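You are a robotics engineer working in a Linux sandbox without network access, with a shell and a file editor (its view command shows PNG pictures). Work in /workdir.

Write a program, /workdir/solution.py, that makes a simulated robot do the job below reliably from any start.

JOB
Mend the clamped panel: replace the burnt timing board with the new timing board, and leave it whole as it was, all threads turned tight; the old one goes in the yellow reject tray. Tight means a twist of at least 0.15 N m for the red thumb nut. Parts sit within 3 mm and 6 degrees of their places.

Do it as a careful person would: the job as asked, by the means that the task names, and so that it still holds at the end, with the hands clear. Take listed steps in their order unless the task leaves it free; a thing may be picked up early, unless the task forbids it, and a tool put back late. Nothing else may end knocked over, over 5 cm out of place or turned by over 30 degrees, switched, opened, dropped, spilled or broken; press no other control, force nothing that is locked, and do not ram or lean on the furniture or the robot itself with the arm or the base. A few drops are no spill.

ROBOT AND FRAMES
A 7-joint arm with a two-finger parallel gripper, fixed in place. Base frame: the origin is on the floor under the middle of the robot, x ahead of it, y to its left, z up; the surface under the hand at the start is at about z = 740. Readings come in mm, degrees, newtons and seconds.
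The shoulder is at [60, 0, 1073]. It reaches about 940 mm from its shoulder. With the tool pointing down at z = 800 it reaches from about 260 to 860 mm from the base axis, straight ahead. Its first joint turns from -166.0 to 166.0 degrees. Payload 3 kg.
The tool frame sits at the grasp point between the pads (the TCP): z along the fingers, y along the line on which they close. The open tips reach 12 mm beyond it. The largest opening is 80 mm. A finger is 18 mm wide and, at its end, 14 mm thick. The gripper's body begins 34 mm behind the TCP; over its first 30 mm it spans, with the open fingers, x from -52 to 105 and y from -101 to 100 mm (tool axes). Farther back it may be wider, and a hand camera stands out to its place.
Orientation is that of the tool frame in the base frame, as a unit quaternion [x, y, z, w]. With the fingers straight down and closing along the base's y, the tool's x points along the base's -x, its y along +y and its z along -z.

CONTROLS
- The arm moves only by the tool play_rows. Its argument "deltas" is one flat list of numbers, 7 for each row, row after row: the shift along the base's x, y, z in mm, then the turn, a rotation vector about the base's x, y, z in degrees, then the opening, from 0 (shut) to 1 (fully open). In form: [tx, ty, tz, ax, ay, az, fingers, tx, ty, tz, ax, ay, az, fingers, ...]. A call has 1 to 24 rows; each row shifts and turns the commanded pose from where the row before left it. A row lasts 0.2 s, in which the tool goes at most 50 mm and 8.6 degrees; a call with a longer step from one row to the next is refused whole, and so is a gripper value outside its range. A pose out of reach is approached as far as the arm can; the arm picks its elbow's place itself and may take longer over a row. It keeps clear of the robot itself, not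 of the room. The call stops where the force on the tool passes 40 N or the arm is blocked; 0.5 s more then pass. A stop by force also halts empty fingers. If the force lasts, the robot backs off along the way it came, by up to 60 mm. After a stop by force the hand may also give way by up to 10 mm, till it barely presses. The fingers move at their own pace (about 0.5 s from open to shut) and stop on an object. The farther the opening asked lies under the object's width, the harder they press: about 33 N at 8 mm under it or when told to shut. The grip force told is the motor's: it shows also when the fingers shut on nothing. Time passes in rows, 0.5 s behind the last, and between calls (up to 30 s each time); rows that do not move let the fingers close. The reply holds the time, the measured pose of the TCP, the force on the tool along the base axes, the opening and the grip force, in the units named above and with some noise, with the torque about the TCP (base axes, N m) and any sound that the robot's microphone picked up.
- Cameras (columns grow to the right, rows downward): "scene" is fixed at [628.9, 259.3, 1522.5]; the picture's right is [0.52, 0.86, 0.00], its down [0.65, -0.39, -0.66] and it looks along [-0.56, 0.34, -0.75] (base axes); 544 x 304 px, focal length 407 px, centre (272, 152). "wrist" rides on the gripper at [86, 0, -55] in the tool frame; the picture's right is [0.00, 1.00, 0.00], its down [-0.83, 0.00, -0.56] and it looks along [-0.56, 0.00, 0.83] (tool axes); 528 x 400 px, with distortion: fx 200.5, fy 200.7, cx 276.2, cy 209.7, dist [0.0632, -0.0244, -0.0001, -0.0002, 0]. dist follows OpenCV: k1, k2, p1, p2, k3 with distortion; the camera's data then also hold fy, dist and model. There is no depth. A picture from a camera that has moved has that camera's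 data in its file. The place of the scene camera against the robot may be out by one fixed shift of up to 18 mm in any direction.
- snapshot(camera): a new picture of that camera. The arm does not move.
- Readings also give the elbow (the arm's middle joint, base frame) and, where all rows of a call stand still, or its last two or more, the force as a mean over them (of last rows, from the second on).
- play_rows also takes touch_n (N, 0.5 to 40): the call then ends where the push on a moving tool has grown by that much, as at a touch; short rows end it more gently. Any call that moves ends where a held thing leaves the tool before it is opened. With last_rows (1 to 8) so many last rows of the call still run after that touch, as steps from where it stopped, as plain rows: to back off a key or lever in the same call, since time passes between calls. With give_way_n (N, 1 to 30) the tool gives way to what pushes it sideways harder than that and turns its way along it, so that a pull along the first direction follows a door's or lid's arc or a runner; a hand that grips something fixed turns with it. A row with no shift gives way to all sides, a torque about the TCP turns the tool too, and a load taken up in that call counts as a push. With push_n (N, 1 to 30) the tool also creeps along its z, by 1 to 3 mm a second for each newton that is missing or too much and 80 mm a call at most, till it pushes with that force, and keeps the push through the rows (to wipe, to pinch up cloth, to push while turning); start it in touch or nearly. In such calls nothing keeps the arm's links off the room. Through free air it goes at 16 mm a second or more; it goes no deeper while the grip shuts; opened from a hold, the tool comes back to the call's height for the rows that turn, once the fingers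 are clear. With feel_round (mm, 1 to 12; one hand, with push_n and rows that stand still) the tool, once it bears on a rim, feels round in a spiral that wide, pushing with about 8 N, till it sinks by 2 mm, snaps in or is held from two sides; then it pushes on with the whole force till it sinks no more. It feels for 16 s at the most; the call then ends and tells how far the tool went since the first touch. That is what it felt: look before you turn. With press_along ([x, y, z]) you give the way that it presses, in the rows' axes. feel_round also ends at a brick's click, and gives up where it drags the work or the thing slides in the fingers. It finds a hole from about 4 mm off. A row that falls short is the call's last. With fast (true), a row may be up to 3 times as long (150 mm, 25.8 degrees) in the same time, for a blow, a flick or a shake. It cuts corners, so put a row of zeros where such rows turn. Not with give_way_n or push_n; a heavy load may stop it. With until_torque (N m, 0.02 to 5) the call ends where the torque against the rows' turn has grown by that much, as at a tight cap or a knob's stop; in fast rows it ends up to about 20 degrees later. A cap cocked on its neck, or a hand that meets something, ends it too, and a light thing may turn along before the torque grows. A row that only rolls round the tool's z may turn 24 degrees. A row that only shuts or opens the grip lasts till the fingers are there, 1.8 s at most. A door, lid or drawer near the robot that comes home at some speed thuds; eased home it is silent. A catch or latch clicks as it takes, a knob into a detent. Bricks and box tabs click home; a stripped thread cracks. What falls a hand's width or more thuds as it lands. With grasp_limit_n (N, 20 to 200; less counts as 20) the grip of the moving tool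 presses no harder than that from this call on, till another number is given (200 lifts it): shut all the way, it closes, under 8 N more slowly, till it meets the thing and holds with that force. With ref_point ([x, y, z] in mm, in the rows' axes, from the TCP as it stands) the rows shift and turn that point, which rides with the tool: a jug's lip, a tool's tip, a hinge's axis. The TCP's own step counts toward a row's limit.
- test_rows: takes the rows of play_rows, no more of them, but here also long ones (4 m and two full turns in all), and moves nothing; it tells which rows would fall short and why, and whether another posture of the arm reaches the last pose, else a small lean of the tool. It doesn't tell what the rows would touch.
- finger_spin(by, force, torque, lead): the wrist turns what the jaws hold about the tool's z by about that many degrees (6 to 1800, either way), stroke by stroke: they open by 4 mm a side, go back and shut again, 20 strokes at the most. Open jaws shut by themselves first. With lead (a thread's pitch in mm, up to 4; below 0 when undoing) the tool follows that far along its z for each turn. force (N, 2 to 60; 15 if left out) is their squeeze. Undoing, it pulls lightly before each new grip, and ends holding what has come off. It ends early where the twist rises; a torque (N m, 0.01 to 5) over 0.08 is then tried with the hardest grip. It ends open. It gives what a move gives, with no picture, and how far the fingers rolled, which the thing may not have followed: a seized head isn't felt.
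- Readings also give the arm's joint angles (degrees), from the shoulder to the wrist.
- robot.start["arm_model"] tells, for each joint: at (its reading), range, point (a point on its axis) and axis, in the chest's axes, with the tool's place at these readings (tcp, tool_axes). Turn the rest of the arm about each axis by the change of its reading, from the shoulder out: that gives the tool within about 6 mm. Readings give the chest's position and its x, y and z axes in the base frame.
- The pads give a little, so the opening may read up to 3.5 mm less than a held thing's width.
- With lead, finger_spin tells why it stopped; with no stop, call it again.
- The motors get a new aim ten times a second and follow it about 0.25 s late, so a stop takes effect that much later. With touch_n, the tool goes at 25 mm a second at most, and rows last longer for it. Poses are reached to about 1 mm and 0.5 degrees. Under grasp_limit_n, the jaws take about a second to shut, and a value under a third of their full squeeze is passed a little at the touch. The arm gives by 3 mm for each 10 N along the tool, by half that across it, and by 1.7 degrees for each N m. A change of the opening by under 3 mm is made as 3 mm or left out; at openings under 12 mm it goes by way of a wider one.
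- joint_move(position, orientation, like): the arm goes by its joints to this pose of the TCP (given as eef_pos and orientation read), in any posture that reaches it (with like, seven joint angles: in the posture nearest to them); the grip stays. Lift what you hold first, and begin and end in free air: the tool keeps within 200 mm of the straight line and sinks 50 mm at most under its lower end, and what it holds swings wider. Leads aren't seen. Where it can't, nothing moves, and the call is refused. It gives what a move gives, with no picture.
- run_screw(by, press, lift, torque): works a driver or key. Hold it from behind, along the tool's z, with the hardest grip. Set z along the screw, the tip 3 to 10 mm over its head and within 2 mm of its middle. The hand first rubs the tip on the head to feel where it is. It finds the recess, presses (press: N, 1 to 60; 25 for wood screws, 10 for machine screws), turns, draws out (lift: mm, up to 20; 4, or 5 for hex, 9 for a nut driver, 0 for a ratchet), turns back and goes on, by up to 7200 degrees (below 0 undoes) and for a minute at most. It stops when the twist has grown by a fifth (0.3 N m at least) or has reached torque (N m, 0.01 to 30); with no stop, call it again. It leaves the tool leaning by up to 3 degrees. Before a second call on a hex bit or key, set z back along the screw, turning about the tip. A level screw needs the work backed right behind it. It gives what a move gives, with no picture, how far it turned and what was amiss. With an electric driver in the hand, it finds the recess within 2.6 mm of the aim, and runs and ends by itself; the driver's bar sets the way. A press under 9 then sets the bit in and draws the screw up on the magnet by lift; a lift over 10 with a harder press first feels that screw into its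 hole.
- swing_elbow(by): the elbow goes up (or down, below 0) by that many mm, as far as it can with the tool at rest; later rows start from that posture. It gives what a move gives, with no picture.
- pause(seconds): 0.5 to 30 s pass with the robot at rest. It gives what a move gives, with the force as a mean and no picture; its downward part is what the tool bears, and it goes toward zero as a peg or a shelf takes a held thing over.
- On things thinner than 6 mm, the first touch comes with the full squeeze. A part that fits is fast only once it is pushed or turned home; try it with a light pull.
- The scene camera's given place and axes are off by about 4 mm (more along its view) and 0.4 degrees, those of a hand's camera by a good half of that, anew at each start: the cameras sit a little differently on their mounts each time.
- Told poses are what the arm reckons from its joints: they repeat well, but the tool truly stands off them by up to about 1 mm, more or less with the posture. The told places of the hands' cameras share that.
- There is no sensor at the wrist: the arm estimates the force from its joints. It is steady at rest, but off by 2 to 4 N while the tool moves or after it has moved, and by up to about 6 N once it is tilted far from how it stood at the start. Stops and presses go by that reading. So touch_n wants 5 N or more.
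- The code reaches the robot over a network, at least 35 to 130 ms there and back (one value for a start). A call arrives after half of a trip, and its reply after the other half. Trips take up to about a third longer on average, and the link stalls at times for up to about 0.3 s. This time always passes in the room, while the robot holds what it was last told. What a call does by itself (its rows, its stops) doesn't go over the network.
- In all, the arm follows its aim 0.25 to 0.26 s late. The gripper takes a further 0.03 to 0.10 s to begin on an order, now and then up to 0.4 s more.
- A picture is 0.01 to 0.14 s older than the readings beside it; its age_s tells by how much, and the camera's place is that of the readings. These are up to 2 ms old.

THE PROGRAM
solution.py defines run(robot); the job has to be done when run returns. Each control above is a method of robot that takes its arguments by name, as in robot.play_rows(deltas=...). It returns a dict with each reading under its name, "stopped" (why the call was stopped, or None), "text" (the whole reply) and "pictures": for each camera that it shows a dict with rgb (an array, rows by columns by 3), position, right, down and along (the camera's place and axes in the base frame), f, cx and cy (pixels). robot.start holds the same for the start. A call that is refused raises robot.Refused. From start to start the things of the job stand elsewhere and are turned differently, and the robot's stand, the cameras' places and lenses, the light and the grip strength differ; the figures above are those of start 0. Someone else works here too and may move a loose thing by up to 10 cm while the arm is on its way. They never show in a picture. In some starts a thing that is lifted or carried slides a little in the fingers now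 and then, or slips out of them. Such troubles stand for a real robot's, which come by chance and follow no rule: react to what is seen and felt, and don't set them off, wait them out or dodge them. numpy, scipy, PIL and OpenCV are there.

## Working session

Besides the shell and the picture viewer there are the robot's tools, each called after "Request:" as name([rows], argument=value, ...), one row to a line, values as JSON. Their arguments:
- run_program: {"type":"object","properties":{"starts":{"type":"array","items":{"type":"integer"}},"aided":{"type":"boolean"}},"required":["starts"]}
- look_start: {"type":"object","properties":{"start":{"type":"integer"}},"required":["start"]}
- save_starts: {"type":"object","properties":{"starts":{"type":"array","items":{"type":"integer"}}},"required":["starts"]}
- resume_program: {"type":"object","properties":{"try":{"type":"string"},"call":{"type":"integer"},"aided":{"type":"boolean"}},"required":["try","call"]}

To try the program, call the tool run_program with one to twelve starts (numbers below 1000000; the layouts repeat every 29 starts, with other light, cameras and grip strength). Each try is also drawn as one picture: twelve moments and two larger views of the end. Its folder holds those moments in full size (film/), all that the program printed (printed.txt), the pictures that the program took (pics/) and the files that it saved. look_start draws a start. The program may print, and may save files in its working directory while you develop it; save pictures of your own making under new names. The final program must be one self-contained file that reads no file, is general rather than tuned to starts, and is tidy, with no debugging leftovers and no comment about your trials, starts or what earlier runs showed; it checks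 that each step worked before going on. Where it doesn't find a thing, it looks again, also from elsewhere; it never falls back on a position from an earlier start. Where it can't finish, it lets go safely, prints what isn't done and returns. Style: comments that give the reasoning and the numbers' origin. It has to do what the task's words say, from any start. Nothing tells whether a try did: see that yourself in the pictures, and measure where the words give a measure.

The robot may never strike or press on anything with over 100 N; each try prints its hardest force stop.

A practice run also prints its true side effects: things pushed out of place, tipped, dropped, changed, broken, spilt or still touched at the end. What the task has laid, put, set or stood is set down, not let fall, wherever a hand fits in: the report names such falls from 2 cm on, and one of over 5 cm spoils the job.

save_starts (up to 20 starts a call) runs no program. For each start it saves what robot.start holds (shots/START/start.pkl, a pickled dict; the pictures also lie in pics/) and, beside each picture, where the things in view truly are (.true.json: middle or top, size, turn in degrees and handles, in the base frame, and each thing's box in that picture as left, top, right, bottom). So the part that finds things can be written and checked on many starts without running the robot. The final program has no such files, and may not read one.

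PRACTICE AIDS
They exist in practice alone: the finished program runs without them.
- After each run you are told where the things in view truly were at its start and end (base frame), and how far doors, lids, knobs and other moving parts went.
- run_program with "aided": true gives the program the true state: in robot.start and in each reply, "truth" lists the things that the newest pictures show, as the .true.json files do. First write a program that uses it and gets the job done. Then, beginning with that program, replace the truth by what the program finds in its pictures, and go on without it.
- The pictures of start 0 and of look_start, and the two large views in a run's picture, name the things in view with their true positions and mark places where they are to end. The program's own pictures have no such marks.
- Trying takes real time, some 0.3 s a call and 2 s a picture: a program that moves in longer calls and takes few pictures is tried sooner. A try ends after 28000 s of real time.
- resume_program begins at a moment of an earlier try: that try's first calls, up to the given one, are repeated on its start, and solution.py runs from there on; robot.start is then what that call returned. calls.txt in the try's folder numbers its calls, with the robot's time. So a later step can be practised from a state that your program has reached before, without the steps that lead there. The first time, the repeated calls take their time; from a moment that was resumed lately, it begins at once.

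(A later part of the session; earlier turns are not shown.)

```bash
cd /workdir && cat src/a_core.py
```

```text
"""Mends the clamped panel: swaps its burnt timing board for the new one.

The thumb nuts, the shield cover and the two cable links come off and wait on the bench; the burnt
board goes into the reject tray; then all is built up again round the new board. Each part is found
in the hand camera's pictures just before it is taken, by fitting its known outline to the edges.
Lengths are in mm, angles in degrees, forces in N.
"""
import copy
import itertools
from dataclasses import dataclass, field
from functools import partial

import cv2
import numpy as np
from scipy.ndimage import map_coordinates
from scipy.spatial.transform import Rotation

# ---------------------------------------------------------------- poses

def pose(x=0.0, y=0.0, z=0.0, yaw=0.0):
    """A level frame as a 4 x 4 matrix."""
    frame = np.eye(4)
    frame[:3, :3] = Rotation.from_euler("z", yaw, degrees=True).as_matrix()
    frame[:3, 3] = x, y, z
    return frame


DOWN = np.diag([1.0, -1.0, -1.0, 1.0])  # turns a level frame into a tool that points down


def moved(frame, step):
    """The frame shifted by step[:3] and turned about its origin by step[3:] (base axes)."""
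    new = frame.copy()
    new[:3, :3] = Rotation.from_rotvec(step[3:], degrees=True).as_matrix() @ frame[:3, :3]
    new[:3, 3] += step[:3]
    return new


def lifted(frame, height):
    return moved(frame, [0, 0, height, 0, 0, 0])


def between(start, end):
    """The step that moved() needs to get from one frame to the other."""
    turn = Rotation.from_matrix(end[:3, :3] @ start[:3, :3].T).as_rotvec(degrees=True)
    return np.r_[end[:3, 3] - start[:3, 3], turn]


def place(frame, points):
    return np.asarray(points, float) @ frame[:3, :3].T + frame[:3, 3]


def inverse(frame):
    return np.linalg.inv(frame)


def yaw_of(frame):
    return np.degrees(np.arctan2(frame[1, 0], frame[0, 0]))


def tilt_of(frame):
    return np.degrees(np.arccos(np.clip(abs(frame[2, 2]), 0, 1)))


def wrap(angle, period=360.0):
    return (angle + period / 2) % period - period / 2


def grid(half_x, half_y, cell):
    """Points of the xy plane round the origin, with rows along y and columns along x."""
    x, y = np.meshgrid(*(np.arange(-half, half + cell / 2, cell) for half in (half_x, half_y)))
    return np.stack([x, y, 0 * x], -1)


# ---------------------------------------------------------------- pictures

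# Weights of red, green and blue that make a part stand out from what lies round it.
TINTS = {
    "orange": (1, 0, -1), "not orange": (-1, 0, 1), "red": (1, -1, 0), "blue": (-1, 0, 1),
    "green": (-1, 1, 0), "cream": (1, 0, 0), "dark": (-0.4, -0.4, -0.2), "grey": (0.4, 0.4, 0.2),
}


def camera_of(picture):
    frame = np.eye(4)
    frame[:3] = np.column_stack([picture[key] for key in ("right", "down", "along", "position")])
    return frame


class View:
    """One picture with its camera's told frame. `mount` is that frame's error in its own axes."""

    def __init__(self, picture, told, mount=np.zeros(6), tool=None, opening=0.0):
        self.rgb = np.asarray(picture["rgb"], np.float32)
        self.told = told
        self.camera = self.told @ moved(np.eye(4), mount)
        self.focal = np.array([picture["f"], picture.get("fy", picture["f"])], float)
        self.centre = np.array([picture["cx"], picture["cy"]], float)
        self.dist = np.array(picture.get("dist", np.zeros(5)), float)
        self.tool = tool
        self.tints = {}
        self.clear = np.ones(self.rgb.shape[:2], np.uint8)
        if tool is not None:
            self._mask_hand(opening)

    def _mask_hand(self, opening):
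        """Blanks the gripper's body and the fingers, which slant outward from the pads."""
        self.clear[int(0.94 * len(self.clear)):] = 0
        for side in (1, -1):
            for piece in (((10.5, 2, 13), (-8, 2, 14)), ((-2, 8, 16), (-34, 16, 29))):
                self.blank(place(self.tool, [(x, side * (opening / 2 + y), z) for z, *ys in piece
                                             for y in ys for x in (-9.5, 9.5)]))

    def blank(self, points):
        """Takes what lies behind a body with these corners out of the picture."""
        pixels = self.project(points).clip(-2000, 2000).round().astype(np.int32)
        cv2.fillConvexPoly(self.clear, cv2.convexHull(pixels), 0)

    def project(self, points, camera=None):
        local = place(inverse(self.camera if camera is None else camera), points)
        xy = local[..., :2] / np.maximum(local[..., 2:], 1e-6)
        x, y = xy[..., 0], xy[..., 1]
        # The lens formula folds back beyond the picture's corners (r * r = 3), so it is held there.
        r2 = np.minimum(x * x + y * y, 3.0)
        k1, k2, p1, p2, k3 = self.dist
        xy = xy * (1 + r2 * (k1 + r2 * (k2 + r2 * k3)) + 2 * (p1 * y + p2 * x).clip(-0.1, 0.1))[..., None]
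        return (xy + r2[..., None] * [p2, p1]) * self.focal + self.centre

    def on_level(self, pixels, z):
        """Where the sight lines of these pixels meet the height z (those that do)."""
        lens = np.array([[self.focal[0], 0, self.centre[0]], [0, self.focal[1], self.centre[1]], [0, 0, 1]])
        if not len(pixels):
            return np.zeros((0, 3))
        flat = cv2.undistortPoints(np.array(pixels, float)[:, None], lens, self.dist)[:, 0]
        rays = np.column_stack([flat, np.ones(len(flat))]) @ self.camera[:3, :3].T
        rays = rays[rays[:, 2] < -0.05]
        return self.camera[:3, 3] + rays * (z - self.camera[2, 3]) / rays[:, 2:]

    def shows(self, pixels):
        """Which of these pixels lie in the picture and aren't hidden by the hand."""
        height, width = self.clear.shape
        u, v = np.moveaxis(np.round(pixels).clip(-1, 10000).astype(int), -1, 0)
        inside = (u >= 0) & (u < width) & (v >= 0) & (v < height)
        return inside & (self.clear[v.clip(0, height - 1), u.clip(0, width - 1)] > 0)

    def tint(self, name):
        if name not in self.tints:
            self.tints[name] = cv2.GaussianBlur(self.rgb @ np.float32(TINTS[name]), (0, 0), 0.7)
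        return self.tints[name]

    def from_above(self, frame, half_x, half_y, cell):
        """The frame's xy plane as a map (rows along y, columns along x), and where it is seen."""
        pixels = self.project(place(frame, grid(half_x, half_y, cell))).clip(-9, 9999)
        rgb = cv2.remap(self.rgb, pixels.astype(np.float32), None, cv2.INTER_LINEAR)
        return rgb, self.shows(pixels)


# ---------------------------------------------------------------- outlines and their fit

EDGE_NOISE = 0.7  # pixels; more than one edge point's scatter, since neighbours err alike
GOOD_FIT = 0.5    # share of an outline that has to be met; shade and other parts hide some of it


class Outline:
    """Points along an edge of a part, across which a tint falls outward.

    `wall` is the depth of a wall of the same colour under the edge: where that wall faces
    the camera, the visible border is its foot. None leaves those points out.
    """

    def __init__(self, points, normals, tint, wall=0.0, weight=1.0):
        self.points, self.normals = np.array(points, float), np.array(normals, float)
        self.tint, self.wall, self.weight = tint, wall, weight


def ring(x, y, z, radius, tint, count=16, **options):
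    angles = np.arange(count) * 2 * np.pi / count
    normals = np.column_stack([np.cos(angles), np.sin(angles), 0 * angles])
    return Outline(np.array([x, y, z]) + radius * normals, normals, tint, **options)


def box(x, y, z, length, width, tint, counts=(8, 8), sides=("+x", "-x", "+y", "-y"), **options):
    points, normals = [], []
    for side in sides:
        axis, sign = "xy".index(side[1]), float(side[0] + "1")
        size = np.array([length, width, 0.0])
        normal, along = sign * np.eye(3)[axis], np.eye(3)[1 - axis]
        for share in (np.arange(counts[1 - axis]) + 1) / (counts[1 - axis] + 1) - 0.5:
            points.append(np.array([x, y, z]) + size * (normal / 2 + share * along))
            normals.append(normal)
    return Outline(points, normals, tint, **options)


def find_edges(view, outlines, frame, reach):
    """Looks for each outline point's edge within `reach` pixels across it.

    Gives the points (part axes), the picture's directions across the edge, the edge's place
    along these, its weight, and the number of points that should have been seen.
    """
    found, expected = [], 0
    offsets = np.arange(-np.ceil(reach) - 1, np.ceil(reach) + 1.1, 0.5)
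    eye = place(inverse(frame), view.camera[:3, 3])
    for outline in outlines:
        points, normals = outline.points.copy(), outline.normals
        facing = np.sum((eye - points) * normals, 1) > 0
        if outline.wall:
            points[facing, 2] -= outline.wall
        pixels = view.project(place(frame, points))
        along = view.project(place(frame, points + 0.2 * np.cross(normals, [0, 0, 1]))) - pixels
        along /= np.linalg.norm(along, axis=1, keepdims=True) + 1e-9
        across = along[:, ::-1] * [1, -1]
        outward = view.project(place(frame, points + 0.2 * normals)) - pixels
        across *= np.sign(np.sum(across * outward, 1))[:, None]
        seen = view.shows(pixels) & view.shows(pixels + 2 * across) & view.shows(pixels - 2 * across)
        if outline.wall is None:
            seen &= ~facing
        line = pixels[:, None] + offsets[:, None] * across[:, None]
        profile = np.mean([map_coordinates(view.tint(outline.tint), (line + s * along[:, None]).T[::-1],
                                           order=1, mode="nearest").T for s in (-0.7, 0.7)], 0)
        fall = profile[:, :-2] - profile[:, 2:]
        if outline.tint == "grey":  # bare metal is lighter or darker than its ground, by the light
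            fall = abs(fall)
        # Of two like edges the nearer one counts.
        best = np.argmax((fall * (1 - 0.5 * (offsets[1:-1] / offsets[-1]) ** 2))[:, 1:-1], 1) + 1
        before, peak, after = (fall[np.arange(len(best)), best + i] for i in (-1, 0, 1))
        shift = offsets[best + 1] + 0.25 * (after - before) / np.maximum(2 * peak - before - after, 1e-6)
        good = seen & (peak > 3.5) & (peak >= np.maximum(before, after))  # 3.5 levels is over the grain
        weight = outline.weight * np.clip(peak / 10, 0, 1)
        rows = np.column_stack([points, across, np.sum(pixels * across, 1) + shift, weight])
        found.append(rows[good])
        expected += seen.sum()
    found = np.vstack(found)
    return found[:, :3], found[:, 3:5], found[:, 5], found[:, 6], expected


def fit(views, outlines, frame, slack, reaches=(7, 4, 2.5), mount_slack=None):
    """Moves a frame till its outlines lie on the pictures' edges.

    `slack` tells how far the frame may be off (three shifts in mm, three turns in degrees).
    With `mount_slack` the camera's mount is fitted too. Gives the frame, the share of the
    outline that was met within a pixel, and the mount.
    """
    slack = np.r_[slack, mount_slack] if mount_slack is not None else np.array(slack, float)
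    change, share = np.zeros(len(slack)), 0.0

    def misses(change):
        trial = moved(frame, change[:6])
        cameras = [v.told @ moved(np.eye(4), change[6:]) if len(change) > 6 else None for v in views]
        return np.concatenate([np.sum(view.project(place(trial, points), camera) * across, 1) - edge
                               for view, camera, (points, across, edge, _, _)
                               in zip(views, cameras, edges)])

    for reach in reaches:
        edges = [find_edges(view, outlines, moved(frame, change[:6]), reach) for view in views]
        weights = np.concatenate([edge[3] for edge in edges])
        if len(weights) < 12:
            return frame, 0.0, change[6:]
        for _ in range(5):  # Gauss-Newton; edges far off the rest count for little
            miss = misses(change)
            slopes = np.column_stack([(misses(change + 0.01 * unit) - miss) / 0.01
                                      for unit in np.eye(len(change))])
            weighted = slopes.T * weights / (1 + (miss / (reach / 4)) ** 2) / EDGE_NOISE ** 2
            change = change - np.linalg.solve(weighted @ slopes + np.diag(slack ** -2),
                                              weighted @ miss + change * slack ** -2)
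        if len(change) > 6:
            for view in views:
                view.camera = view.told @ moved(np.eye(4), change[6:])
        share = np.sum(abs(misses(change)) < 1.0) / sum(edge[4] for edge in edges)
    return moved(frame, change[:6]), share, change[6:]


# Hue range (degrees) and least saturation of each colour, wide enough for shade and colour cast.
COLOURS = {"red": (-18, 13, 0.42), "orange": (15, 43, 0.55), "yellow": (35, 66, 0.62),
           "green": (125, 180, 0.35), "blue": (203, 240, 0.62)}


def coloured(rgb, colour):
    """Where a picture has that colour. Black is what is under half as bright as its surroundings."""
    hue, saturation, value = cv2.split(cv2.cvtColor(cv2.GaussianBlur(rgb, (0, 0), 0.7), cv2.COLOR_RGB2HSV))
    if colour == "black":
        return value < 0.5 * cv2.morphologyEx(value, cv2.MORPH_CLOSE, np.ones((45, 45), np.uint8))
    low, high, least = COLOURS[colour]
    return ((hue - low) % 360 < high - low) & (saturation > least) & (value > 18)


def patches(view, frame, colour, length, width, radius, count):
    """Where a frame's plane shows a rectangle of that colour and size best: frames along its length."""
    cell = 1.0 if length < 60 else 2.0
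    rgb, seen = view.from_above(frame, radius, radius, cell)
    mask = np.uint8(coloured(rgb, colour) & seen)
    if length > 60:  # fills in what a board carries: chips, a label, and a burn mark 35 mm wide
        mask = cv2.morphologyEx(mask, cv2.MORPH_CLOSE, cv2.getStructuringElement(cv2.MORPH_ELLIPSE, (21, 21)))
    # What is hidden speaks a little against a patch, both inside it and round it.
    inside = np.where(seen, mask, 0.3).astype(np.float32)
    outside = np.where(seen, inside, 0.15).astype(np.float32)
    half = int((np.hypot(length, width) / 2 + 9) / cell)
    y, x = np.mgrid[-half:half + 1, -half:half + 1] * cell
    scores, angles = [], np.arange(0, 180, 6 if length > 60 else 12)
    for angle in np.radians(angles):
        beyond = np.maximum(abs(x * np.cos(angle) + y * np.sin(angle)) - length / 2,
                            abs(y * np.cos(angle) - x * np.sin(angle)) - width / 2)
        core, rim = np.float32(beyond < 0), np.float32((beyond > 0) & (beyond < 6))
        scores.append(cv2.filter2D(inside, -1, core / core.sum(), borderType=cv2.BORDER_CONSTANT)
                      - cv2.filter2D(outside, -1, rim / rim.sum(), borderType=cv2.BORDER_REPLICATE))
    best, which = np.max(scores, 0), np.argmax(scores, 0)
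    found = []
    while len(found) < count and best.max() > 0.28:
        row, column = np.unravel_index(np.argmax(best), best.shape)
        found.append(frame @ pose(column * cell - radius, row * cell - radius, 0, angles[which[row, column]]))
        cv2.circle(best, (int(column), int(row)), int(0.8 * width / cell), 0, -1)
    return found


def fit_silhouette(view, patch, colour, length, width):
    """Moves and tilts a patch's frame till the rectangle covers the blot of that colour which lies
    there. The blot is filled in, so that no inner edge misleads the fit and it can reach far."""
    outline = box(0, 0, 0, length, width, "blot")
    mask = np.uint8(coloured(view.rgb, colour)) & view.clear
    labels = cv2.connectedComponents(cv2.morphologyEx(mask, cv2.MORPH_CLOSE, np.ones((3, 3), np.uint8)))[1]
    pixels = view.project(place(patch, outline.points)).clip(-2000, 2000).astype(np.int32)
    counts = np.bincount(labels[cv2.fillConvexPoly(0 * mask, cv2.convexHull(pixels), 1) & mask > 0], minlength=1)
    blot = cv2.findNonZero(np.isin(labels, np.flatnonzero(counts > 0.1 * counts.max())) & mask)
    if blot is None:
        return patch
    sketch = copy.copy(view)
    filled = cv2.fillConvexPoly(0 * mask, cv2.convexHull(blot), 100)
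    sketch.tints = {"blot": cv2.GaussianBlur(np.float32(filled), (0, 0), 1)}
    return fit([sketch], [outline], patch, (25, 25, 25, length / 5, length / 5, 15), (30, 20, 12, 6))[0]
```

```bash
cd /workdir && cat src/b_parts.py src/c_arm.py
```

```text
# ---------------------------------------------------------------- the panel and its parts
# Sizes are in mm and were measured on the parts. The panel's frame lies on the bench under the
# middle between the two studs, with x along them and y toward the back. A part's frame lies at
# its foot. A block is (x, y, length, width, top): the room that something takes up.

SIDES = (1, -1)
STUD_X, STUD_TIP = 47.0, 61.0
CLAMPS = [(124.0 * side, y) for side in SIDES for y in (-86.0, 66.0)]
CLAMP_TOP, STRIP_TOP, PANEL_TOP = 22.6, 32.5, 20.0
FRONT, RIGHT = -90.0, 0.0  # directions in the panel's frame
MAKESHIFT = 3              # the rank from which a grasp isn't good enough to fit a part with

PANEL_OUTLINES = (
    [box(x, y, CLAMP_TOP, 27.3, 27.3, "orange", (5, 5), wall=None) for x, y in CLAMPS]
    + [ring(x, y, CLAMP_TOP + 1.2, 4.0, "not orange", 12) for x, y in CLAMPS]
    + [box(84 * side, -54.8, STRIP_TOP, 32.4, 16, "green", (5, 2), ("+y", "+x" if side > 0 else "-x"))
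       for side in SIDES])
PANEL_COLOURS = {"green": [(0, -55, 200, 16, STRIP_TOP)],
                 "orange": [(x, y, 28, 28, 24) for x, y in CLAMPS]}
PANEL_BLOCKS = ([(0, -10, 268, 172, PANEL_TOP)] + PANEL_COLOURS["green"] + PANEL_COLOURS["orange"]
                + [block for side in SIDES for block in (
                    (30 * side, -52, 32, 9, 36.5),        # the strip's sockets
                    (30 * side, -27, 6, 6, 31.5),         # posts under the board
                    (STUD_X * side, 0, 12, 12, 31.5),
                    (STUD_X * side, 0, 5, 5, STUD_TIP))])


def corners(block, foot=0.0):
    x, y, length, width, top = block
    return [(x + i * length / 2, y + j * width / 2, z) for i in SIDES for j in SIDES for z in (foot, top)]


def net(xs, ys, zs, spacing):
    """Points through a box, at most `spacing` apart."""
    axes = [np.linspace(low, high, int(np.ceil(abs(high - low) / spacing)) + 1) for low, high in (xs, ys, zs)]
    return np.stack(np.meshgrid(*axes), -1).reshape(-1, 3)


class Grasp:
    """Where the tool takes a part (part's frame), how far it opens, and the width it then reads.

    The fingertips reach 12 mm under the tool's point. A grasp `by_touch` sets them down on the part.
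    `lean` turns the tool about its own x and y. The higher its `rank`, the less a grasp is liked.
    """

    def __init__(self, x, y, z, yaw, opening, width, rank=0, by_touch=False, lean=(0, 0)):
        self.tool = pose(x, y, z, yaw) @ DOWN @ moved(np.eye(4), [0, 0, 0, *lean, 0])
        self.opening, self.width, self.rank, self.by_touch = opening, width, rank, by_touch


@dataclass(eq=False)
class Part:
    """A loose thing: how it looks, how it is taken, where it belongs, and where it was last seen."""

    name: str
    outlines: list
    patch: tuple                  # its colour, and that patch's middle, length, width and direction
    blocks: list
    grasps: list                  # the usual one first
    period: int = 360             # the turn after which it is the same again; 0 for a round part
    home: np.ndarray = None       # its frame in the panel's
    facing: float = FRONT         # the side on which the hand's camera is best kept
    parking: tuple = (0, -170)    # about where it can wait, in the panel's frame
    frame: np.ndarray = None
    astray: bool = False          # it has fallen, and `frame` is only a guess
    failed: list = field(default_factory=list)  # the tool's poses in which it couldn't be taken

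    @property
    def top(self):
        return max(block[4] for block in self.blocks)

    @property
    def small(self):
        return self.patch[2] < 40

    def points(self):
        """A net of points over its underside, in its own frame."""
        x, y, length, width, _ = self.blocks[0]
        return net((x - length / 2, x + length / 2), (y - width / 2, y + width / 2), (0, 0), 8)

    def corners(self):
        return [corner for block in self.blocks for corner in corners(block)]

    def apart(self, one, other):
        """How far its corners move, at the most, from one frame to the other."""
        if not self.period:
            axis = [(0, 0, 0), (0, 0, self.top)]
            return np.linalg.norm(place(one, axis) - place(other, axis), axis=1).max()
        return min(np.linalg.norm(place(one @ pose(yaw=turn), self.corners()) - place(other, self.corners()),
                                  axis=1).max() for turn in range(0, 360, self.period))


def thumb_nut(name, side, parking):
    """A red disc on a narrower boss. The fingertips end level with the disc's lower edge."""
    outlines = [ring(0, 0, 14, 12.5, "red", 32, wall=9.5), ring(0, 0, 14, 2.55, "dark", 10)]
    return Part(name, outlines, ("red", (0, 0, 10), 29, 25, 0), [(0, 0, 24, 24, 14)],
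                [Grasp(0, 0, 15.5, 0, 34, 24.3)], 0, pose(STUD_X * side, 0, 50), FRONT, parking)


def cable_link(name, side, parking):
    """An amber plate on two plugs. It is taken by the plugs' backs, else across them; there the
    fingertips have to stay higher, or they bear on the sockets' ends before it is home."""
    return Part(name, [box(0, 0, 9, 26.2, 30.9, "orange", (10, 10))],
                ("orange", (0, 0, 9), 31, 26, 90), [(0, 0, 26, 31, 9)],
                [Grasp(0, 0, 15.5, RIGHT, 39, 30.1), Grasp(0, 0, 18, FRONT, 34, 25.2, 1)],
                180, pose(30 * side, -39.8, 35), RIGHT, parking)


def shield_cover():
    """It is taken by its black heat sink, whose finned back gives no clean edge."""
    outlines = ([box(0, -12, 32, 30, 40, "dark", (6, 6), ("+x", "-x", "-y"), wall=15),
                 box(0, -22, 17, 127.5, 85.5, "grey", (10, 7), weight=0.5)]
                + [ring(STUD_X * side, 0, 17, 2.8, "dark", 10) for side in SIDES])
    return Part("shield cover", outlines, ("black", (0, -12, 24), 46, 32, 90),
                [(0, -22, 128, 86, 17), (0, -12, 30, 40, 32)], [Grasp(0, -12, 31, FRONT, 42, 29.7)],
                360, pose(0, 0, 33), FRONT, (-74, -134))


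def board_grasps():
    """A board is taken across its edges where it lies high, and by a socket's ends where it lies flat.

    For one that has fallen askew there are makeshifts: the hand half a turn round, off the middle,
    or leaning against the board by up to 16 degrees, which the pads' friction still holds.
    """
    for flip in (0, 1):
        for x, (roll, pitch) in itertools.product((0, -36, 36), ((0, 0), (0, 16), (0, -16), (14, 0), (-14, 0))):
            # Under a roll one edge lies 6 mm farther down the pads, so they go that much deeper.
            yield Grasp(x, -10, 8.5 - 6 * bool(roll), RIGHT + 180 * flip, 62, 48.8,
                        flip + MAKESHIFT * bool(x or roll or pitch), lean=(roll, pitch))
        for side, pitch in itertools.product(SIDES, (0, 16, -16)):
            # Under a pitch the fingertips touch 2 mm sooner, with one corner.
            yield Grasp(-30 * side, -28, 14.1 + 2 * bool(pitch), FRONT + 180 * flip, 38, 30.8,
                        1 + flip + MAKESHIFT * bool(pitch), True, (0, pitch))


def timing_board(name, colour, facing):
    outlines = ([box(0, -9.9, 1.8, 111.7, 50.1, colour, (14, 8))]
                + [ring(STUD_X * side, 0, 1.7, 6.1, "cream", 16) for side in SIDES]
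                + [box(30 * side, -28, 4.5, 27, 8.2, "cream", (5, 1), ("+y", "-y"), weight=0.3)
                   for side in SIDES])
    blocks = [(0, -10, 112, 50, 1.6)] + [(30 * side, -28, 31, 9, 5) for side in SIDES]
    return Part(name, outlines, (colour, (0, -12.3, 1.6), 111, 45, 0), blocks, list(board_grasps()),
                360, pose(0, 0, 31.5), facing)


def board_rest():
    """The new board comes on its two ribs. It is never looked for: it lies under that board."""
    blocks = [(0, -10, 110, 60, 4)] + [(32 * side, -10, 8, 44, 18) for side in SIDES]
    return Part("board rest", [], ("pink", (0, -10, 4), 110, 60, 0), blocks, [])


def reject_tray():
    walls = [wall for side in SIDES for wall in ((55 * side, 0, 5, 160, 22), (0, 77.5 * side, 115, 5, 22))]
    return Part("reject tray", [box(0, 0, 22, 115, 160, "orange", (12, 16), wall=None)],
                ("yellow", (0, 0, 16), 160, 115, 90), [(0, 0, 115, 160, 4)] + walls, [], 180)


# ---------------------------------------------------------------- the arm

class GiveUp(Exception):
    """A step can't be finished."""


class Mishap(Exception):
    """A part has got away or isn't where it was seen: the step starts again."""


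FINGER_TIP = 12.0  # mm beyond the tool's point
TOUCH = 7.0        # N; the force reading wanders by up to 4 N in a move
STILL = np.zeros(6)
WRIST_HEIGHT, WRIST_REACH = 210.0, 795.0  # mm over the tool, and from the shoulder (stretched: 807)
OVERHEAD = 1080.0  # the tool's height that clears the instruction boards (1005 mm) on the bench
NEAREST = 300.0    # mm from the base axis; the told limit is 260


def hand_points(opening):
    """A net over the hand's underside (tool frame): pads, slanting fingers and body."""
    pad = net((-9, 9), (0, 14), (FINGER_TIP, FINGER_TIP), 3)
    slant = [(x, y, z) for x in (-9, 0, 9) for y, z in ((16, -4), (20, -12), (24, -20), (29, -30))]
    finger = np.vstack([pad, slant]) + [0, opening / 2, 0]
    return np.vstack([finger, finger * [1, -1, 1], net((-52, 105), (-101, 101), (-34, -34), 9)])


class Arm:
    """Moves the tool, and keeps track of the pose that it was last told (`aim`)."""

    def __init__(self, robot):
        self.robot = robot
        model = robot.start["arm_model"]
        self.roll_range = model["range"][6]
        self.shoulder = np.add(robot.start["chest position"], model["point"][1])
        self.held_width = None  # set while a part is held, so that a slip is noticed
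        self.sounds = ""
        self._read(robot.start)
        self.aim, self.opening = self.tool, self.width

    def _read(self, reply):
        self.reply = reply
        self.tool = pose(*reply["eef_pos"])
        self.tool[:3, :3] = Rotation.from_quat(reply["orientation"]).as_matrix()
        self.width = reply["grip_width"]
        self.sounds += "".join(line for line in reply["text"].split("\n") if line.startswith("heard"))

    def play(self, steps, openings=None, **options):
        """Plays one call's rows and tells whether it was stopped or fell short."""
        # The robot rounds each row to a tenth; rounding the running sum keeps that from adding up.
        steps = np.diff(np.round(np.cumsum([STILL] + list(steps), 0), 1), axis=0)
        openings = [self.opening] * len(steps) if openings is None else openings
        rows = np.column_stack([steps, np.clip(np.array(openings) / 80, 0, 1)])
        self._read(self.robot.play_rows(deltas=rows.ravel().tolist(), **options))
        self.opening = openings[-1]
        for step in steps:
            self.aim = moved(self.aim, step)
        stopped = (bool(self.reply["stopped"]) or "out of reach" in self.reply["text"]
                   or abs(between(self.tool, self.aim)).max() > 10)
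        if stopped:
            self.aim = self.tool
        if self.held_width is not None and self.width < 0.5 * self.held_width:
            raise Mishap("it slipped out of the fingers")
        return stopped

    def follow(self, frames, pace=45.0, **options):
        """Goes through the frames (`pace` mm a row), resting at each None; tells whether it was stopped."""
        steps, last = [], self.aim
        for frame in frames:
            if frame is None:
                steps += [STILL] if steps else []
                continue
            step = between(last, frame)
            if abs(step).max() > 0.05:
                count = int(np.ceil(max(np.linalg.norm(step[:3]) / pace, np.linalg.norm(step[3:]) / 8.3)))
                steps, last = steps + [step / count] * count, frame
        return any(self.play(steps[i:i + 24], **options) for i in range(0, len(steps), 24))

    def settle(self, target):
        """Goes the last bit to a pose in free air. The tool moves in steps of 1 mm and 0.5 degrees along
        its own axes, so half a step is left alone, and only part of more is taken out at a time."""
        if all(self.follow([target], 5, touch_n=TOUCH + 2) for _ in range(3)):
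            return
        axes = target[:3, :3]
        for _ in range(4):
            error = between(self.tool, target).reshape(2, 3) @ axes
            error = np.where(abs(error) > [[0.6], [0.35]], 0.65 * error, 0)
            if not error.any() or self.play([(error @ axes.T).ravel()]):
                break
        self.aim = target

    def shift(self, z, pace=20.0, **options):
        return self.follow([lifted(self.aim, z)], pace, **options)

    def feel(self, target, beyond=0.0, pace=3.0, way=(0, 0, -1)):
        """Goes along `way` till it touches, at most `beyond` past the target. Tells how far short
        of the target it is. A stray force reading can end a move, so an early touch is tried twice."""
        def short(frame):
            return (target[:3, 3] - frame[:3, 3]) @ way

        for _ in range(4):
            before = short(self.tool)
            end = moved(self.aim, np.r_[np.array(way) * (short(self.aim) + beyond), 0, 0, 0])
            touched = self.follow([end], pace, touch_n=TOUCH)
            if not touched or min(before - short(self.tool), short(self.tool)) < 1.5:
                break
        return short(self.tool)

    def fingers(self, opening):
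        self.held_width = None
        self.play([STILL], [opening])

    def within_reach(self, tool):
        """That pose, brought nearer to the shoulder or farther from the base as far as is needed."""
        rise = tool[2, 3] + WRIST_HEIGHT - self.shoulder[2]
        outward = tool[:2, 3] - self.shoulder[:2]
        farthest = np.sqrt(WRIST_REACH ** 2 - rise ** 2)
        xy = self.shoulder[:2] + outward * min(1, farthest / np.linalg.norm(outward))
        return moved(tool, np.r_[xy * max(1, NEAREST / np.linalg.norm(xy)) - tool[:2, 3], 0, 0, 0, 0])

    def turn_to(self, target):
        """The turn about the vertical to that pose that leaves the last joint nearest the middle of
        its range, and the room then left to that joint. The joint also takes up the arm's swing."""
        swing = wrap(np.degrees(np.arctan2(target[1, 3], target[0, 3])
                                - np.arctan2(self.aim[1, 3], self.aim[0, 3])))
        turn = wrap(yaw_of(target) - yaw_of(self.aim))
        off_middle = self.reply["joint angles"][6] + swing - turn - np.mean(self.roll_range)
        return turn + off_middle - wrap(off_middle), np.ptp(self.roll_range) / 2 - abs(wrap(off_middle))

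    def strain(self, tool):
        """How awkward a pose is: mm beyond the reach, and degrees within 20 of the last joint's end."""
        return (np.linalg.norm(between(tool, self.within_reach(tool))[:2])
                + max(0, 20 - self.turn_to(tool)[1]))

    def way_to(self, target, spacing):
        """Frames along the straight line to a pose."""
        turn, _ = self.turn_to(target)
        step = between(moved(self.aim, [0, 0, 0, 0, 0, turn]), target)
        count = int(np.ceil(max(np.linalg.norm(step[:2]) / spacing, abs(turn) / 8, 1)))
        return [moved(moved(self.aim, [0, 0, 0, 0, 0, turn * share]), step * share)
                for share in np.linspace(0, 1, count + 1)]

    def tool_at(self, joints):
        """The tool's pose at these joint angles, by the arm's model."""
        model = self.robot.start["arm_model"]
        chain = pose(*self.robot.start["chest position"])
        for angle, point, axis in zip(np.subtract(joints, model["at"]), model["point"], model["axis"]):
            chain = chain @ moved(pose(*point), np.r_[0, 0, 0, angle * np.array(axis)]) @ inverse(pose(*point))
        tool = pose(*model["tcp"])
        tool[:3, :3] = Rotation.from_matrix(np.transpose(model["tool_axes"])).as_matrix()
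        return chain @ tool

    def take_posture(self, joints):
        """Goes to these joint angles in parts of 60 degrees; false where the robot finds no way."""
        start = self.reply["joint angles"]
        count = int(np.ceil(abs(np.subtract(joints, start)).max() / 60))
        for like in np.linspace(start, joints, count + 1)[1:]:
            tool = self.tool_at(like)
            try:
                self._read(self.robot.joint_move(position=tool[:3, 3].tolist(), like=like.tolist(),
                                                 orientation=Rotation.from_matrix(tool[:3, :3]).as_quat().tolist()))
            except self.robot.Refused:
                return False
            self.aim = self.tool
        return True

    def get_ready(self):
        """Takes a plain posture, elbow up, with the hand over all that stands on the bench.

        The arm may begin hooked behind the pole on its stand (at x -160, y 180; 1.5 m high). It then
        draws the hand back round the pole, and turns to the front while it stands nearly upright.
        """
        self.shift(max(0, OVERHEAD - self.aim[2, 3]), 40)
        x, y, z = self.aim[:3, 3]
        bearing = np.degrees(np.arctan2(y - self.shoulder[1], x - self.shoulder[0]))
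        ready = [min(bearing, 80), -18, 0, 135, 0, 63, 0]
        if self.take_posture(ready):
            return
        way = self.way_to(self.tool_at(ready), 40)
        rows = [np.r_[between(one, other), 1] for one, other in zip(way, way[1:])]
        if "fall short" not in self.robot.test_rows(deltas=np.ravel(rows).tolist())["text"]:
            self.follow(way)
            return
        for tool in (pose(-380, 380, z, -90), pose(-420, 0, z, 0)):
            self.follow(self.way_to(tool @ DOWN, 40))
        postures = ([150, -15, 35, 130, 0, 60, 0], [150, -10, 35, 30, 0, 60, 0], [80, -10, 0, 30, 0, 60, 0], ready)
        if not all(self.take_posture(joints) for joints in postures):
            raise Mishap("the arm doesn't get past the pole on its stand")
```

```bash
cd /workdir && cat src/d_cell.py
```

```text
# ---------------------------------------------------------------- seeing

BENCH_Z = 740.0      # as told; the panel's survey measures it
CARRY_HEIGHT = 38.0  # over the bench: clears the parked cover (32 mm), and a slip falls little
OWN_COLOUR = 0.25    # least share of a part in its colour; the burnt board has only 0.4
AREA_MIDDLE, AREA = (0, -190, 0), (330, 90, 2.0)  # the bench before the panel: half sizes and the map's cell
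# How a fallen part may lie: higher or lower than thought (mm), rolled or pitched (degrees).
LIES = [(0, 0, 0), (14, 0, 0), (-14, 0, 0), (5, 0, 16), (5, 0, -16), (5, 22, 0), (5, -22, 0)]


def guess_panel(view):
    """The best match of a picture's coloured spots with the clamps, nuts and strip: (score, frame)."""
    def spots(colour, height):
        mask = (coloured(view.rgb, colour) & (view.clear > 0)).astype(np.uint8)
        _, _, stats, centres = cv2.connectedComponentsWithStats(mask)
        areas = stats[:, cv2.CC_STAT_AREA]
        largest = [i for i in np.argsort(-areas) if i and areas[i] > 4][:25]
        return view.on_level(centres[largest], BENCH_Z + height) @ [1, 1j, 0]

    # Places are complex numbers here, so that a turn and a scale make one factor.
    orange, red, green = spots("orange", 18), spots("red", 58), spots("green", 32)
    clamps = np.array(CLAMPS) @ [1, 1j]
    marks = [(clamps, orange), (STUD_X * np.array(SIDES), red), (84 * np.array(SIDES) - 55j, green)]
    best = (0.0, None)
    for first, second in itertools.permutations(orange, 2):
        for one, other in itertools.combinations(clamps, 2):
            factor = (second - first) / (other - one)
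            if not 0.88 < abs(factor) < 1.12:
                continue
            origin = first - factor * one
            misses = np.concatenate([abs((origin + factor * model)[:, None] - seen).min(1)
                                     for model, seen in marks if len(seen)])
            score = np.sum(np.clip(1.3 - misses / 25, 0, 1))
            if score > best[0]:
                best = (score, pose(origin.real, origin.imag, BENCH_Z, np.angle(factor, deg=True)))
    return best


class Cell:
    """The robot with what it knows of the bench: the panel's frame and the loose parts."""

    def __init__(self, robot, parts):
        self.robot, self.arm, self.parts = robot, Arm(robot), parts
        self.camera_in_tool = inverse(self.arm.tool) @ camera_of(robot.start["pictures"]["wrist"])
        self.mount = np.zeros(6)
        self.panel = None
        self.bare = None     # a map of where the bench is bare
        self.held = None     # the part in the fingers,
        self.grasp = None    # how it was taken,
        self.in_hand = None  # and its frame in the tool's
        self.as_taken = self.as_seen = None  # that frame at the grasp: as planned, and as the camera had it

    def look(self):
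        """A picture from the hand. Its place is taken from the tool's pose, since the place told
        with it stands half a millimetre off that, and it is the tool that has to get to things."""
        picture, tool = self.robot.snapshot(camera="wrist")["pictures"]["wrist"], self.arm.tool
        return View(picture, tool @ self.camera_in_tool, self.mount, tool, self.arm.width)

    def over(self, x, y, z, yaw=FRONT):
        """The tool pointing down at a place in the panel's frame; the camera is on the side `yaw`."""
        return self.panel @ pose(x, y, z, yaw) @ DOWN

    # ------------------------------------------------------------ room

    def ground(self, points, margin, without=()):
        """The height of the highest known thing within `margin` of each point."""
        heights = np.full(len(points), self.panel[2, 3])
        things = [(part.frame, part.blocks) for part in self.parts
                  if part.frame is not None and part is not self.held and part not in without]
        for frame, blocks in [(self.panel, PANEL_BLOCKS)] + things:
            local = place(inverse(pose(*frame[:3, 3], yaw_of(frame))), points)[:, :2]
            for block in blocks:
                near = np.all(abs(local - block[:2]) < np.divide(block[2:4], 2) + margin, 1)
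                heights[near] = np.maximum(heights[near], place(frame, corners(block))[:, 2].max())
        return heights

    def clearance(self, tool, opening, margin=1.5, without=()):
        """How far the hand in that pose is over everything else."""
        points = place(tool, hand_points(opening))
        return np.min(points[:, 2] - self.ground(points, margin, without))

    def raised(self, tool):
        """That pose, lifted as far as is needed for the hand and its load to move about there."""
        points = hand_points(self.arm.width if self.held else max(self.arm.width, self.arm.opening))
        if self.held:
            points = np.vstack([points, place(self.in_hand, self.held.points())])
        points = place(tool, points)
        floor = np.maximum(self.ground(points, 14) + 6, self.panel[2, 3] + CARRY_HEIGHT)
        return lifted(tool, max(0, np.max(floor - points[:, 2])))

    def travel(self, target):
        """Goes up, across as low as is clear, and down to the target."""
        arm = self.arm
        pace = 25.0 if self.held else 42.0
        for _ in range(3):
            way = arm.way_to(target, 0.8 * pace)
            heights = np.array([self.raised(frame)[2, 3] for frame in way])
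            # Each step is as high as its neighbours need, which covers the stretch between them.
            heights = np.max([heights, np.r_[heights[1:], 0], np.r_[0, heights[:-1]]], 0)
            for frame, height in zip(way, heights):
                frame[2, 3] = height
            first = [way[0], None] if heights[0] > arm.aim[2, 3] + 1 else []
            last = [None, target] if heights[-1] > target[2, 3] + 1 else []
            if not arm.follow(first + way[1:] + last + [None], pace):
                return
            arm.shift(25)
        raise Mishap("the arm didn't get there")

    def look_from(self, tool):
        self.travel(self.raised(self.arm.within_reach(tool)))
        return self.look()

    # ------------------------------------------------------------ the panel

    def search_views(self):
        """Pictures of the room: those of the start, then from the hand, turned and swung round."""
        arm = self.arm
        scene = self.robot.start["pictures"]["scene"]
        yield View(scene, camera_of(scene))
        yield self.look()
        x, y, z = arm.tool[:3, 3]
        for swing in (0, 40, -40):
            for turn in (0, 60, -60):
                outward = np.degrees(np.arctan2(y, x)) + 180 + turn
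                tool = pose(yaw=swing) @ pose(x, y, max(z, BENCH_Z + 320), outward) @ DOWN
                arm.follow(arm.way_to(tool, 40))
                yield self.look()

    def find_panel(self, outlines):
        """Finds the panel by its colours and makes sure of it from close by."""
        arm = self.arm
        arm.get_ready()
        for view in self.search_views():
            score, self.panel = guess_panel(view)
            if score < 4.2:  # of 8 marks; two of them match by construction
                continue
            # Across at the present height, since nothing is known of the bench yet.
            height = max(arm.aim[2, 3] - BENCH_Z, 260)
            arm.follow(arm.way_to(arm.within_reach(self.over(0, -110, height)), 40))
            score, self.panel = guess_panel(self.look())
            if score < 5.5:
                continue
            view = self.look_from(self.over(0, -60, 180))
            score, self.panel = guess_panel(view)
            if score >= 5.5:
                self.panel, share, _ = fit([view], outlines, self.panel, (8, 8, 8, 0.3, 0.3, 3), (10, 7, 4, 3))
                if share > 0.4:
                    return view
            arm.shift(height - 180, 45)
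        raise GiveUp("the panel wasn't found")

    def survey(self, outlines, first_view):
        """Fits the panel and the hand camera's mount together. Views from half a turn round tell
        the one from the other, except in height: a touch on the heat sink settles that."""
        spots = [(-15, -25, 115, -135), (0, -10, 105, -90), (10, -20, 115, -45), (20, -15, 110, 0),
                 (15, 0, 120, 45)]
        views = [first_view] + [self.look_from(self.over(*spot)) for spot in spots]
        self.panel, share, self.mount = fit(views, outlines, self.panel, (5, 5, 5, 0.1, 0.1, 1),
                                            (8, 8, 6, 4, 3, 2.5), (2, 2, 2, 0.3, 0.3, 0.3))
        if share < 0.45:
            raise Mishap("the panel doesn't look as it should")
        expected = self.over(0, -12, 65 + FINGER_TIP)
        self.arm.opening = 0
        self.travel(lifted(expected, 12))
        error = self.arm.feel(expected, 10, 1.5)
        if abs(error) > 7:
            raise Mishap("the cover isn't where it was seen")
        self.panel[2, 3] += error
        self.mount[:3] += views[-1].told[2, :3] * error
        self.arm.shift(15)
        self.arm.opening = 40

    def map_bench(self):
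        """Looks where the bench before the panel is bare. What is hidden stays as it was last seen."""
        view = self.look_from(self.over(0, -125, 190))
        for part in self.parts:
            view.blank(place(self.frame_of(part), part.corners()))
        area = self.panel @ pose(*AREA_MIDDLE)
        rgb, seen = view.from_above(area, *AREA)
        points = place(area, grid(*AREA)).reshape(-1, 3)
        seen &= self.ground(points, 3).reshape(seen.shape) <= self.panel[2, 3]
        seen = cv2.erode(seen.astype(np.uint8), np.ones((5, 5), np.uint8)) > 0
        # Bare bench has the colour of the strip just before the panel, in light or shade, and
        # hangs together with it; the bench's edge and all things on it differ.
        x, y, _ = np.moveaxis(grid(*AREA) + AREA_MIDDLE, -1, 0)
        strip = (abs(x) < 120) & (y > -150) & (y < -100)
        if self.bare is None:
            self.bare = strip
        sample = seen & self.bare
        if not sample.any():
            return
        rgb = cv2.GaussianBlur(rgb, (0, 0), 0.8)
        value = rgb.sum(-1)
        shares = rgb / (value[..., None] + 1)
        bare = ((abs(shares - np.median(shares[sample], 0)).max(-1) < 0.025)
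                & (value > 0.3 * np.median(value[sample])))
        bare = np.where(seen, bare, self.bare).astype(np.uint8)
        bare = cv2.morphologyEx(bare, cv2.MORPH_OPEN, np.ones((3, 3), np.uint8))
        labels = cv2.connectedComponents(bare, connectivity=4)[1]
        self.bare = (bare > 0) & np.isin(labels, labels[strip])

    # ------------------------------------------------------------ loose parts

    def frame_of(self, part):
        return self.arm.tool @ self.in_hand if part is self.held else part.frame

    def without_lookalikes(self, view, part):
        """The picture with all other known things of the part's colour blanked."""
        colour, search = part.patch[0], copy.copy(view)
        search.clear = view.clear.copy()
        for other in self.parts:
            if other is not part and other.frame is not None and other.patch[0] == colour:
                search.blank(place(other.frame, other.corners()))
        for block in PANEL_COLOURS.get(colour, []):
            search.blank(place(self.panel, corners(block, block[4] - 8)))
        return search

    def guesses(self, search, part, radius):
        """Frames from which to look for a part: round each patch of its colour and size."""
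        colour, middle, length, width, direction = part.patch
        for patch in patches(search, pose(*place(part.frame, middle)), colour, length, width, radius, 3):
            sight = search.camera[:3, 3] - patch[:3, 3]
            lies = [moved(patch, np.r_[rise * sight / sight[2], patch[:3, :2] @ lean]) for rise, *lean in LIES]
            for lie in [fit_silhouette(search, patch, colour, length, width)] + lies if part.grasps else [patch]:
                for turn in (0, 90, 180, 270)[:part.period // 90 or 1]:
                    if turn % 180 == 0 or length < 1.5 * width:
                        yield lie @ pose(yaw=turn - direction) @ pose(*-np.array(middle))

    def colour_share(self, view, search, part, frame):
        """How much of a part in that frame has its colour, of what the picture shows of it."""
        colour, middle, length, width, direction = part.patch
        plane = frame @ pose(*middle, direction)
        rgb, own = search.from_above(plane, length, length, 1.0)
        inside = np.all(abs(grid(length, length, 1.0)[..., :2]) < (length / 2, width / 2), -1)
        inside &= view.from_above(plane, length, length, 1.0)[1]
        return np.sum(coloured(rgb, colour) & own & inside) / (inside.sum() + 1)

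    def recognise(self, view, part, radius):
        """Finds a part in one picture, at its last known place or within `radius` of it.
        Edges alone can be another thing's, so what lies within them has to have the part's colour."""
        if self.held and self.held is not part:
            view.blank(place(self.frame_of(self.held), self.held.corners()))
        search = self.without_lookalikes(view, part)
        fits = []

        def try_out(guess, *options):
            frame, share, _ = fit([view], part.outlines, guess, *options)
            if (share < GOOD_FIT or place(frame, part.points())[:, 2].mean() < self.panel[2, 3] - 8
                    or self.colour_share(view, search, part, frame) < OWN_COLOUR):
                return 0.0
            # A lean can soak up a poor edge, the more easily the smaller the part, so it counts against a fit.
            fits.append((share - 0.3 * tilt_of(frame) / part.patch[2], frame))
            return share

        for guess in [part.frame] + ([] if part.home is None else [self.panel @ part.home]):
            if (try_out(guess, (4, 4, 1.5, 0.7, 0.7, 5)) > GOOD_FIT + 0.05 and not part.astray
                    and np.linalg.norm(between(guess, fits[-1][1])[:3]) < 6):
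                return fits[-1][1]
        # What is never taken up can't have fallen: it stands level on the bench.
        slack = (8, 8, 8, 8, 8, 10) if part.grasps else (8, 8, 0.5, 0.2, 0.2, 10)
        for guess in self.guesses(search, part, radius):
            try_out(guess, slack, (9, 6, 4, 2.5) if part.grasps else (16, 9, 6, 4, 2.5))
        return max(fits, key=lambda found: found[0], default=(0, None))[1]

    def tool_on(self, part, grasp, turn):
        """The tool's pose for a grasp. A lean within the fit's scatter is left to the pads, but
        fingertips that are set down on a part have to be square to it."""
        upright = pose(yaw=yaw_of(part.frame if part.period else self.panel))[:3, :3]
        if tilt_of(part.frame) > (1.5 if grasp.by_touch else 10 if part.small else 5):
            upright = Rotation.align_vectors(part.frame[:3, 2], [0, 0, 1])[0].as_matrix() @ upright
        tool = pose(yaw=turn) @ grasp.tool
        tool[:3, 3] = place(part.frame, tool[:3, 3])
        tool[:3, :3] = upright @ tool[:3, :3]
        return tool

    def best_grasp(self, part):
        """The best way to take a part as it lies: the grasp and the tool's pose. Costs are in degrees
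        of the hand's turn from its usual side; a mm of overlap with other things is as bad as a rank."""
        ways = []
        for grasp, turn in itertools.product(part.grasps, range(0, 360, part.period or 15)):
            tool = self.tool_on(part, grasp, turn)
            room = min(self.clearance(tool @ pose(z=-back), grasp.opening, without=[part]) for back in (0, 10))
            failures = sum(np.linalg.norm(tool[:3, 3] - other[:3, 3]) < 5 and tool[:3, 2] @ other[:3, 2] > 0.99
                           and abs(wrap(yaw_of(tool) - yaw_of(other), 180)) < 35 for other in part.failed)
            facing = yaw_of(tool) - yaw_of(self.panel)
            off = abs(wrap(facing - part.facing)) + 0.3 * abs(wrap(facing - FRONT))
            cost = off + 250 * (grasp.rank + max(0, -room - 1) + 3 * failures) + 20 * self.arm.strain(tool)
            ways.append((cost, grasp, tool))
        return min(ways, key=lambda way: way[0])[1:]

    def vantage(self, part, height):
        """A pose from which the camera looks nearly straight down on a part, past the fingers."""
        yaw = yaw_of(self.best_grasp(part)[1]) if part.grasps else yaw_of(self.panel) + part.facing
        return pose(*place(part.frame, part.patch[1]), yaw) @ pose(-42, 0, height) @ DOWN

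    def locate(self, part):
        """Finds a part anew from close by; where it isn't there, from higher up and from the sides."""
        close = 30 + 0.45 * part.patch[2]
        searches = [(0, 0, 0, 120), (150, 0, 0, 200), (150, -60, 110, 260), (150, -60, -110, 260),
                    (230, 90, 0, 320)]
        for height, x, y, radius in searches[part.astray:]:
            if height:
                frame = self.recognise(self.look_from(self.vantage(part, height) @ pose(x, y)), part, radius)
                if frame is None:
                    continue
                part.frame = frame
            for _ in range(3):
                view = self.look_from(self.vantage(part, close))
                frame = self.recognise(view, part, 120)
                if frame is None:
                    break
                shift, part.frame = part.apart(part.frame, frame), frame
                if shift < 15:
                    part.astray = False
                    return view
        raise GiveUp(f"the {part.name} wasn't found")


# ---------------------------------------------------------------- handling

class Handler(Cell):
    """Takes parts up and lays them down."""

    def pick(self, part, first):
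        """Takes a part from where it was found in the picture `first`, and lifts it clear."""
        arm = self.arm
        part.astray = True  # should this fail, it is looked for afresh
        # A second picture from just over it gives its height and lean, and shows it is still there.
        self.go_over(part)
        second = self.look()
        frame = fit([first, second], part.outlines, part.frame, (3, 3, 3, 4, 4, 3), (6, 4, 2.5))[0]
        if fit([second], part.outlines, frame, (1.5, 1.5, 1.5, 1, 1, 2), (4, 2.5))[1] < GOOD_FIT - 0.15:
            raise Mishap(f"the {part.name} has moved")
        part.frame = frame
        grasp, near, tool = self.go_over(part)
        arm.settle(near)
        part.failed.append(tool)
        if arm.feel(tool, 4 * grasp.by_touch, 1.5 if grasp.by_touch else 3, tool[:3, 2]) > 2.5:
            raise Mishap("the fingers came down on something")
        if grasp.by_touch:
            arm.follow([arm.aim @ pose(z=-0.4)])
        self.close_on(part, grasp)
        part.failed, part.astray = [], False
        self.draw_off()

    def go_over(self, part):
        """Brings the open hand over a part. Gives the grasp, the pose in which the fingertips are
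        5 mm over the part, and the pose in which it is taken."""
        grasp, tool = self.best_grasp(part)
        near = tool @ pose(z=grasp.tool[2, 3] - part.top - FINGER_TIP - 5)
        way = between(self.arm.aim, self.raised(near))
        if grasp.opening != self.arm.opening or abs(way).max() > 4:
            self.arm.opening = grasp.opening
            self.travel(self.raised(near))
        return grasp, near, tool

    def close_on(self, part, grasp):
        """Shuts the fingers, and notes how the part sits in them."""
        arm = self.arm
        offset = place(inverse(arm.tool), part.frame[:3, 3])
        arm.fingers(0)
        if abs(arm.width - grasp.width) > 2.6:
            raise Mishap(f"the fingers shut at {arm.width:.0f} mm")
        arm.held_width = grasp.width
        self.held, self.grasp = part, grasp
        self.as_taken = inverse(grasp.tool)  # the pads have squared it
        self.as_taken[[0, 2], 3] = offset[[0, 2]]
        self.in_hand = self.as_taken.copy()
        self.as_seen, _ = self.see_held(self.look())
        # Seen from the hand, a small part's lean and its place along the line of sight are vague.
        # There the view from above counts, and later pictures only show whether it has slid.
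        if part.small:
            self.in_hand[1, 3] = self.as_seen[1, 3]
        else:
            self.in_hand = self.as_seen

    def see_held(self, view):
        """The held part's frame in the tool's as a picture has it, and the share of its outline met.
        Each fit starts from the grasp, since fits that build on each other drift."""
        slack = (1.5, 1.5, 0.5, 1, 1, 2) if self.held.small else (3, 3, 3, 5, 5, 5)
        seen, share, _ = fit([view], self.held.outlines, view.tool @ self.as_taken, slack, (9, 6, 4, 2.5))
        return inverse(view.tool) @ seen, share

    def draw_off(self):
        """Lifts the held part straight up, clear of the studs or sockets."""
        arm = self.arm
        height = self.raised(arm.aim)[2, 3]
        if all(arm.shift(height - arm.aim[2, 3], 4, touch_n=14) for _ in range(4)):
            self.let_go()
            raise Mishap("the part is stuck")

    def check_hold(self):
        """Looks how the held part sits now. Gives the picture, and how far the part may be from
        where it is thought to be in the hand (mm). A large part's slide is measured and allowed for."""
        view = self.look()
        seen, share = self.see_held(view)
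        if share < GOOD_FIT - 0.15:
            return view, np.inf
        if not self.held.small:
            self.in_hand = self.as_seen = seen
        return view, self.held.apart(seen, self.as_seen)

    def tool_for(self, frame):
        """The tool's pose that brings the held part to a frame; a round part leaves the turn free."""
        if not self.held.period:
            return frame @ DOWN @ pose(*-self.in_hand[:3, 3])
        tools = [frame @ pose(yaw=turn) @ inverse(self.in_hand) for turn in range(0, 360, self.held.period)]
        return min(tools, key=lambda tool: abs(wrap(yaw_of(tool) - yaw_of(frame @ self.grasp.tool))))

    def let_go(self, opening=None):
        """Opens, and rises straight up from the part."""
        arm, part = self.arm, self.held
        part.frame = arm.tool @ self.in_hand
        arm.fingers(opening or self.grasp.opening)
        self.held = None
        arm.shift(part.top + FINGER_TIP - self.grasp.tool[2, 3] + 20)

    def set_down(self, frame, early=8.0):
        """Lays the held part at a level frame; false where it bears more than `early` mm too soon."""
        tool = self.tool_for(frame)
        self.travel(self.raised(tool))
        if self.arm.feel(tool, 6, 4) > early:
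            self.arm.shift(15)
            return False
        self.let_go()
        return True

    def free_spots(self, part, away_from=None):
        """Up to three frames on the bare bench with room for a part and the fingers."""
        self.map_bench()
        area, cells, cell = self.panel @ pose(*AREA_MIDDLE), grid(*AREA), AREA[2]
        heights = self.ground(place(area, cells).reshape(-1, 3), 3, [part]).reshape(self.bare.shape)
        bare = np.uint8(self.bare & (heights <= self.panel[2, 3]))
        if away_from:  # the open fingers need 40 mm round that part's middle
            bare &= np.linalg.norm(place(inverse(away_from.frame) @ area, cells), axis=-1) > 40
        grasp = self.grasp if self.held else self.best_grasp(part)[0]
        hand = hand_points(grasp.opening)
        fingers, body = (place(grasp.tool, hand[which]) for which in (hand[:, 2] > -10, hand[:, 2] <= -10))
        spots = []
        for facing in sorted((FRONT, RIGHT), key=lambda side: side != part.facing):
            # The part with the open fingers, and 7 mm round them, has to lie on bare bench.
            turn = pose(yaw=facing - yaw_of(grasp.tool))
            outline = place(turn, np.vstack([part.points(), fingers]))[:, :2]
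            low, high = outline.min(0) - 7, outline.max(0) + 7
            size, anchor = np.ceil((high - low) / cell).astype(int), (-low / cell).astype(int)
            fits = cv2.erode(bare, np.ones(size[::-1], np.uint8), anchor=anchor.tolist(), borderValue=0)
            places = cells[fits > 0]
            wish = np.subtract((*part.parking, 0), AREA_MIDDLE)
            for x, y, _ in places[np.argsort(np.linalg.norm(places - wish, axis=1))]:
                frame = area @ pose(x, y) @ turn
                if any(np.linalg.norm(frame[:3, 3] - spot[:3, 3]) < 35 for spot in spots):
                    continue
                points = place(frame, body)
                if np.all(points[:, 2] > self.ground(points, 5, [part])) and self.arm.strain(frame @ grasp.tool) < 1:
                    spots.append(frame)
                    if len(spots) == 3:
                        return spots
        return spots

    def park(self, spots):
        """Lays the held part on one of these spots. One that hangs askew touches down sooner."""
        name = self.held.name
        if not any(self.set_down(spot, early) for early in (8, 20) for spot in spots):
            raise GiveUp(f"the {name} can't be laid down")

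    def room_for(self, part, away_from=None):
        spots = self.free_spots(part, away_from)
        if not spots:
            raise GiveUp(f"there is no room to lay the {part.name} down")
        return spots

    def on_bench(self, part):
        """Whether a part lies flat on the bench."""
        return part.frame[2, 3] < self.panel[2, 3] + 3 and tilt_of(part.frame) < 6

    def fetch(self, part, view):
        """Picks a part up. Small parts that leave the fingers no way to it are moved aside first."""
        for other in self.parts:
            grasp, tool = self.best_grasp(part)
            alone = [third for third in self.parts if third is not other]
            if (other is not part and other.small and self.on_bench(other)
                    and self.clearance(tool, grasp.opening, without=alone)
                    < min(-1, self.clearance(tool, grasp.opening, without=self.parts))):
                spots = self.room_for(other, part)
                self.pick(other, self.locate(other))
                self.park(spots)
                view = self.locate(part)
        self.pick(part, view)
```

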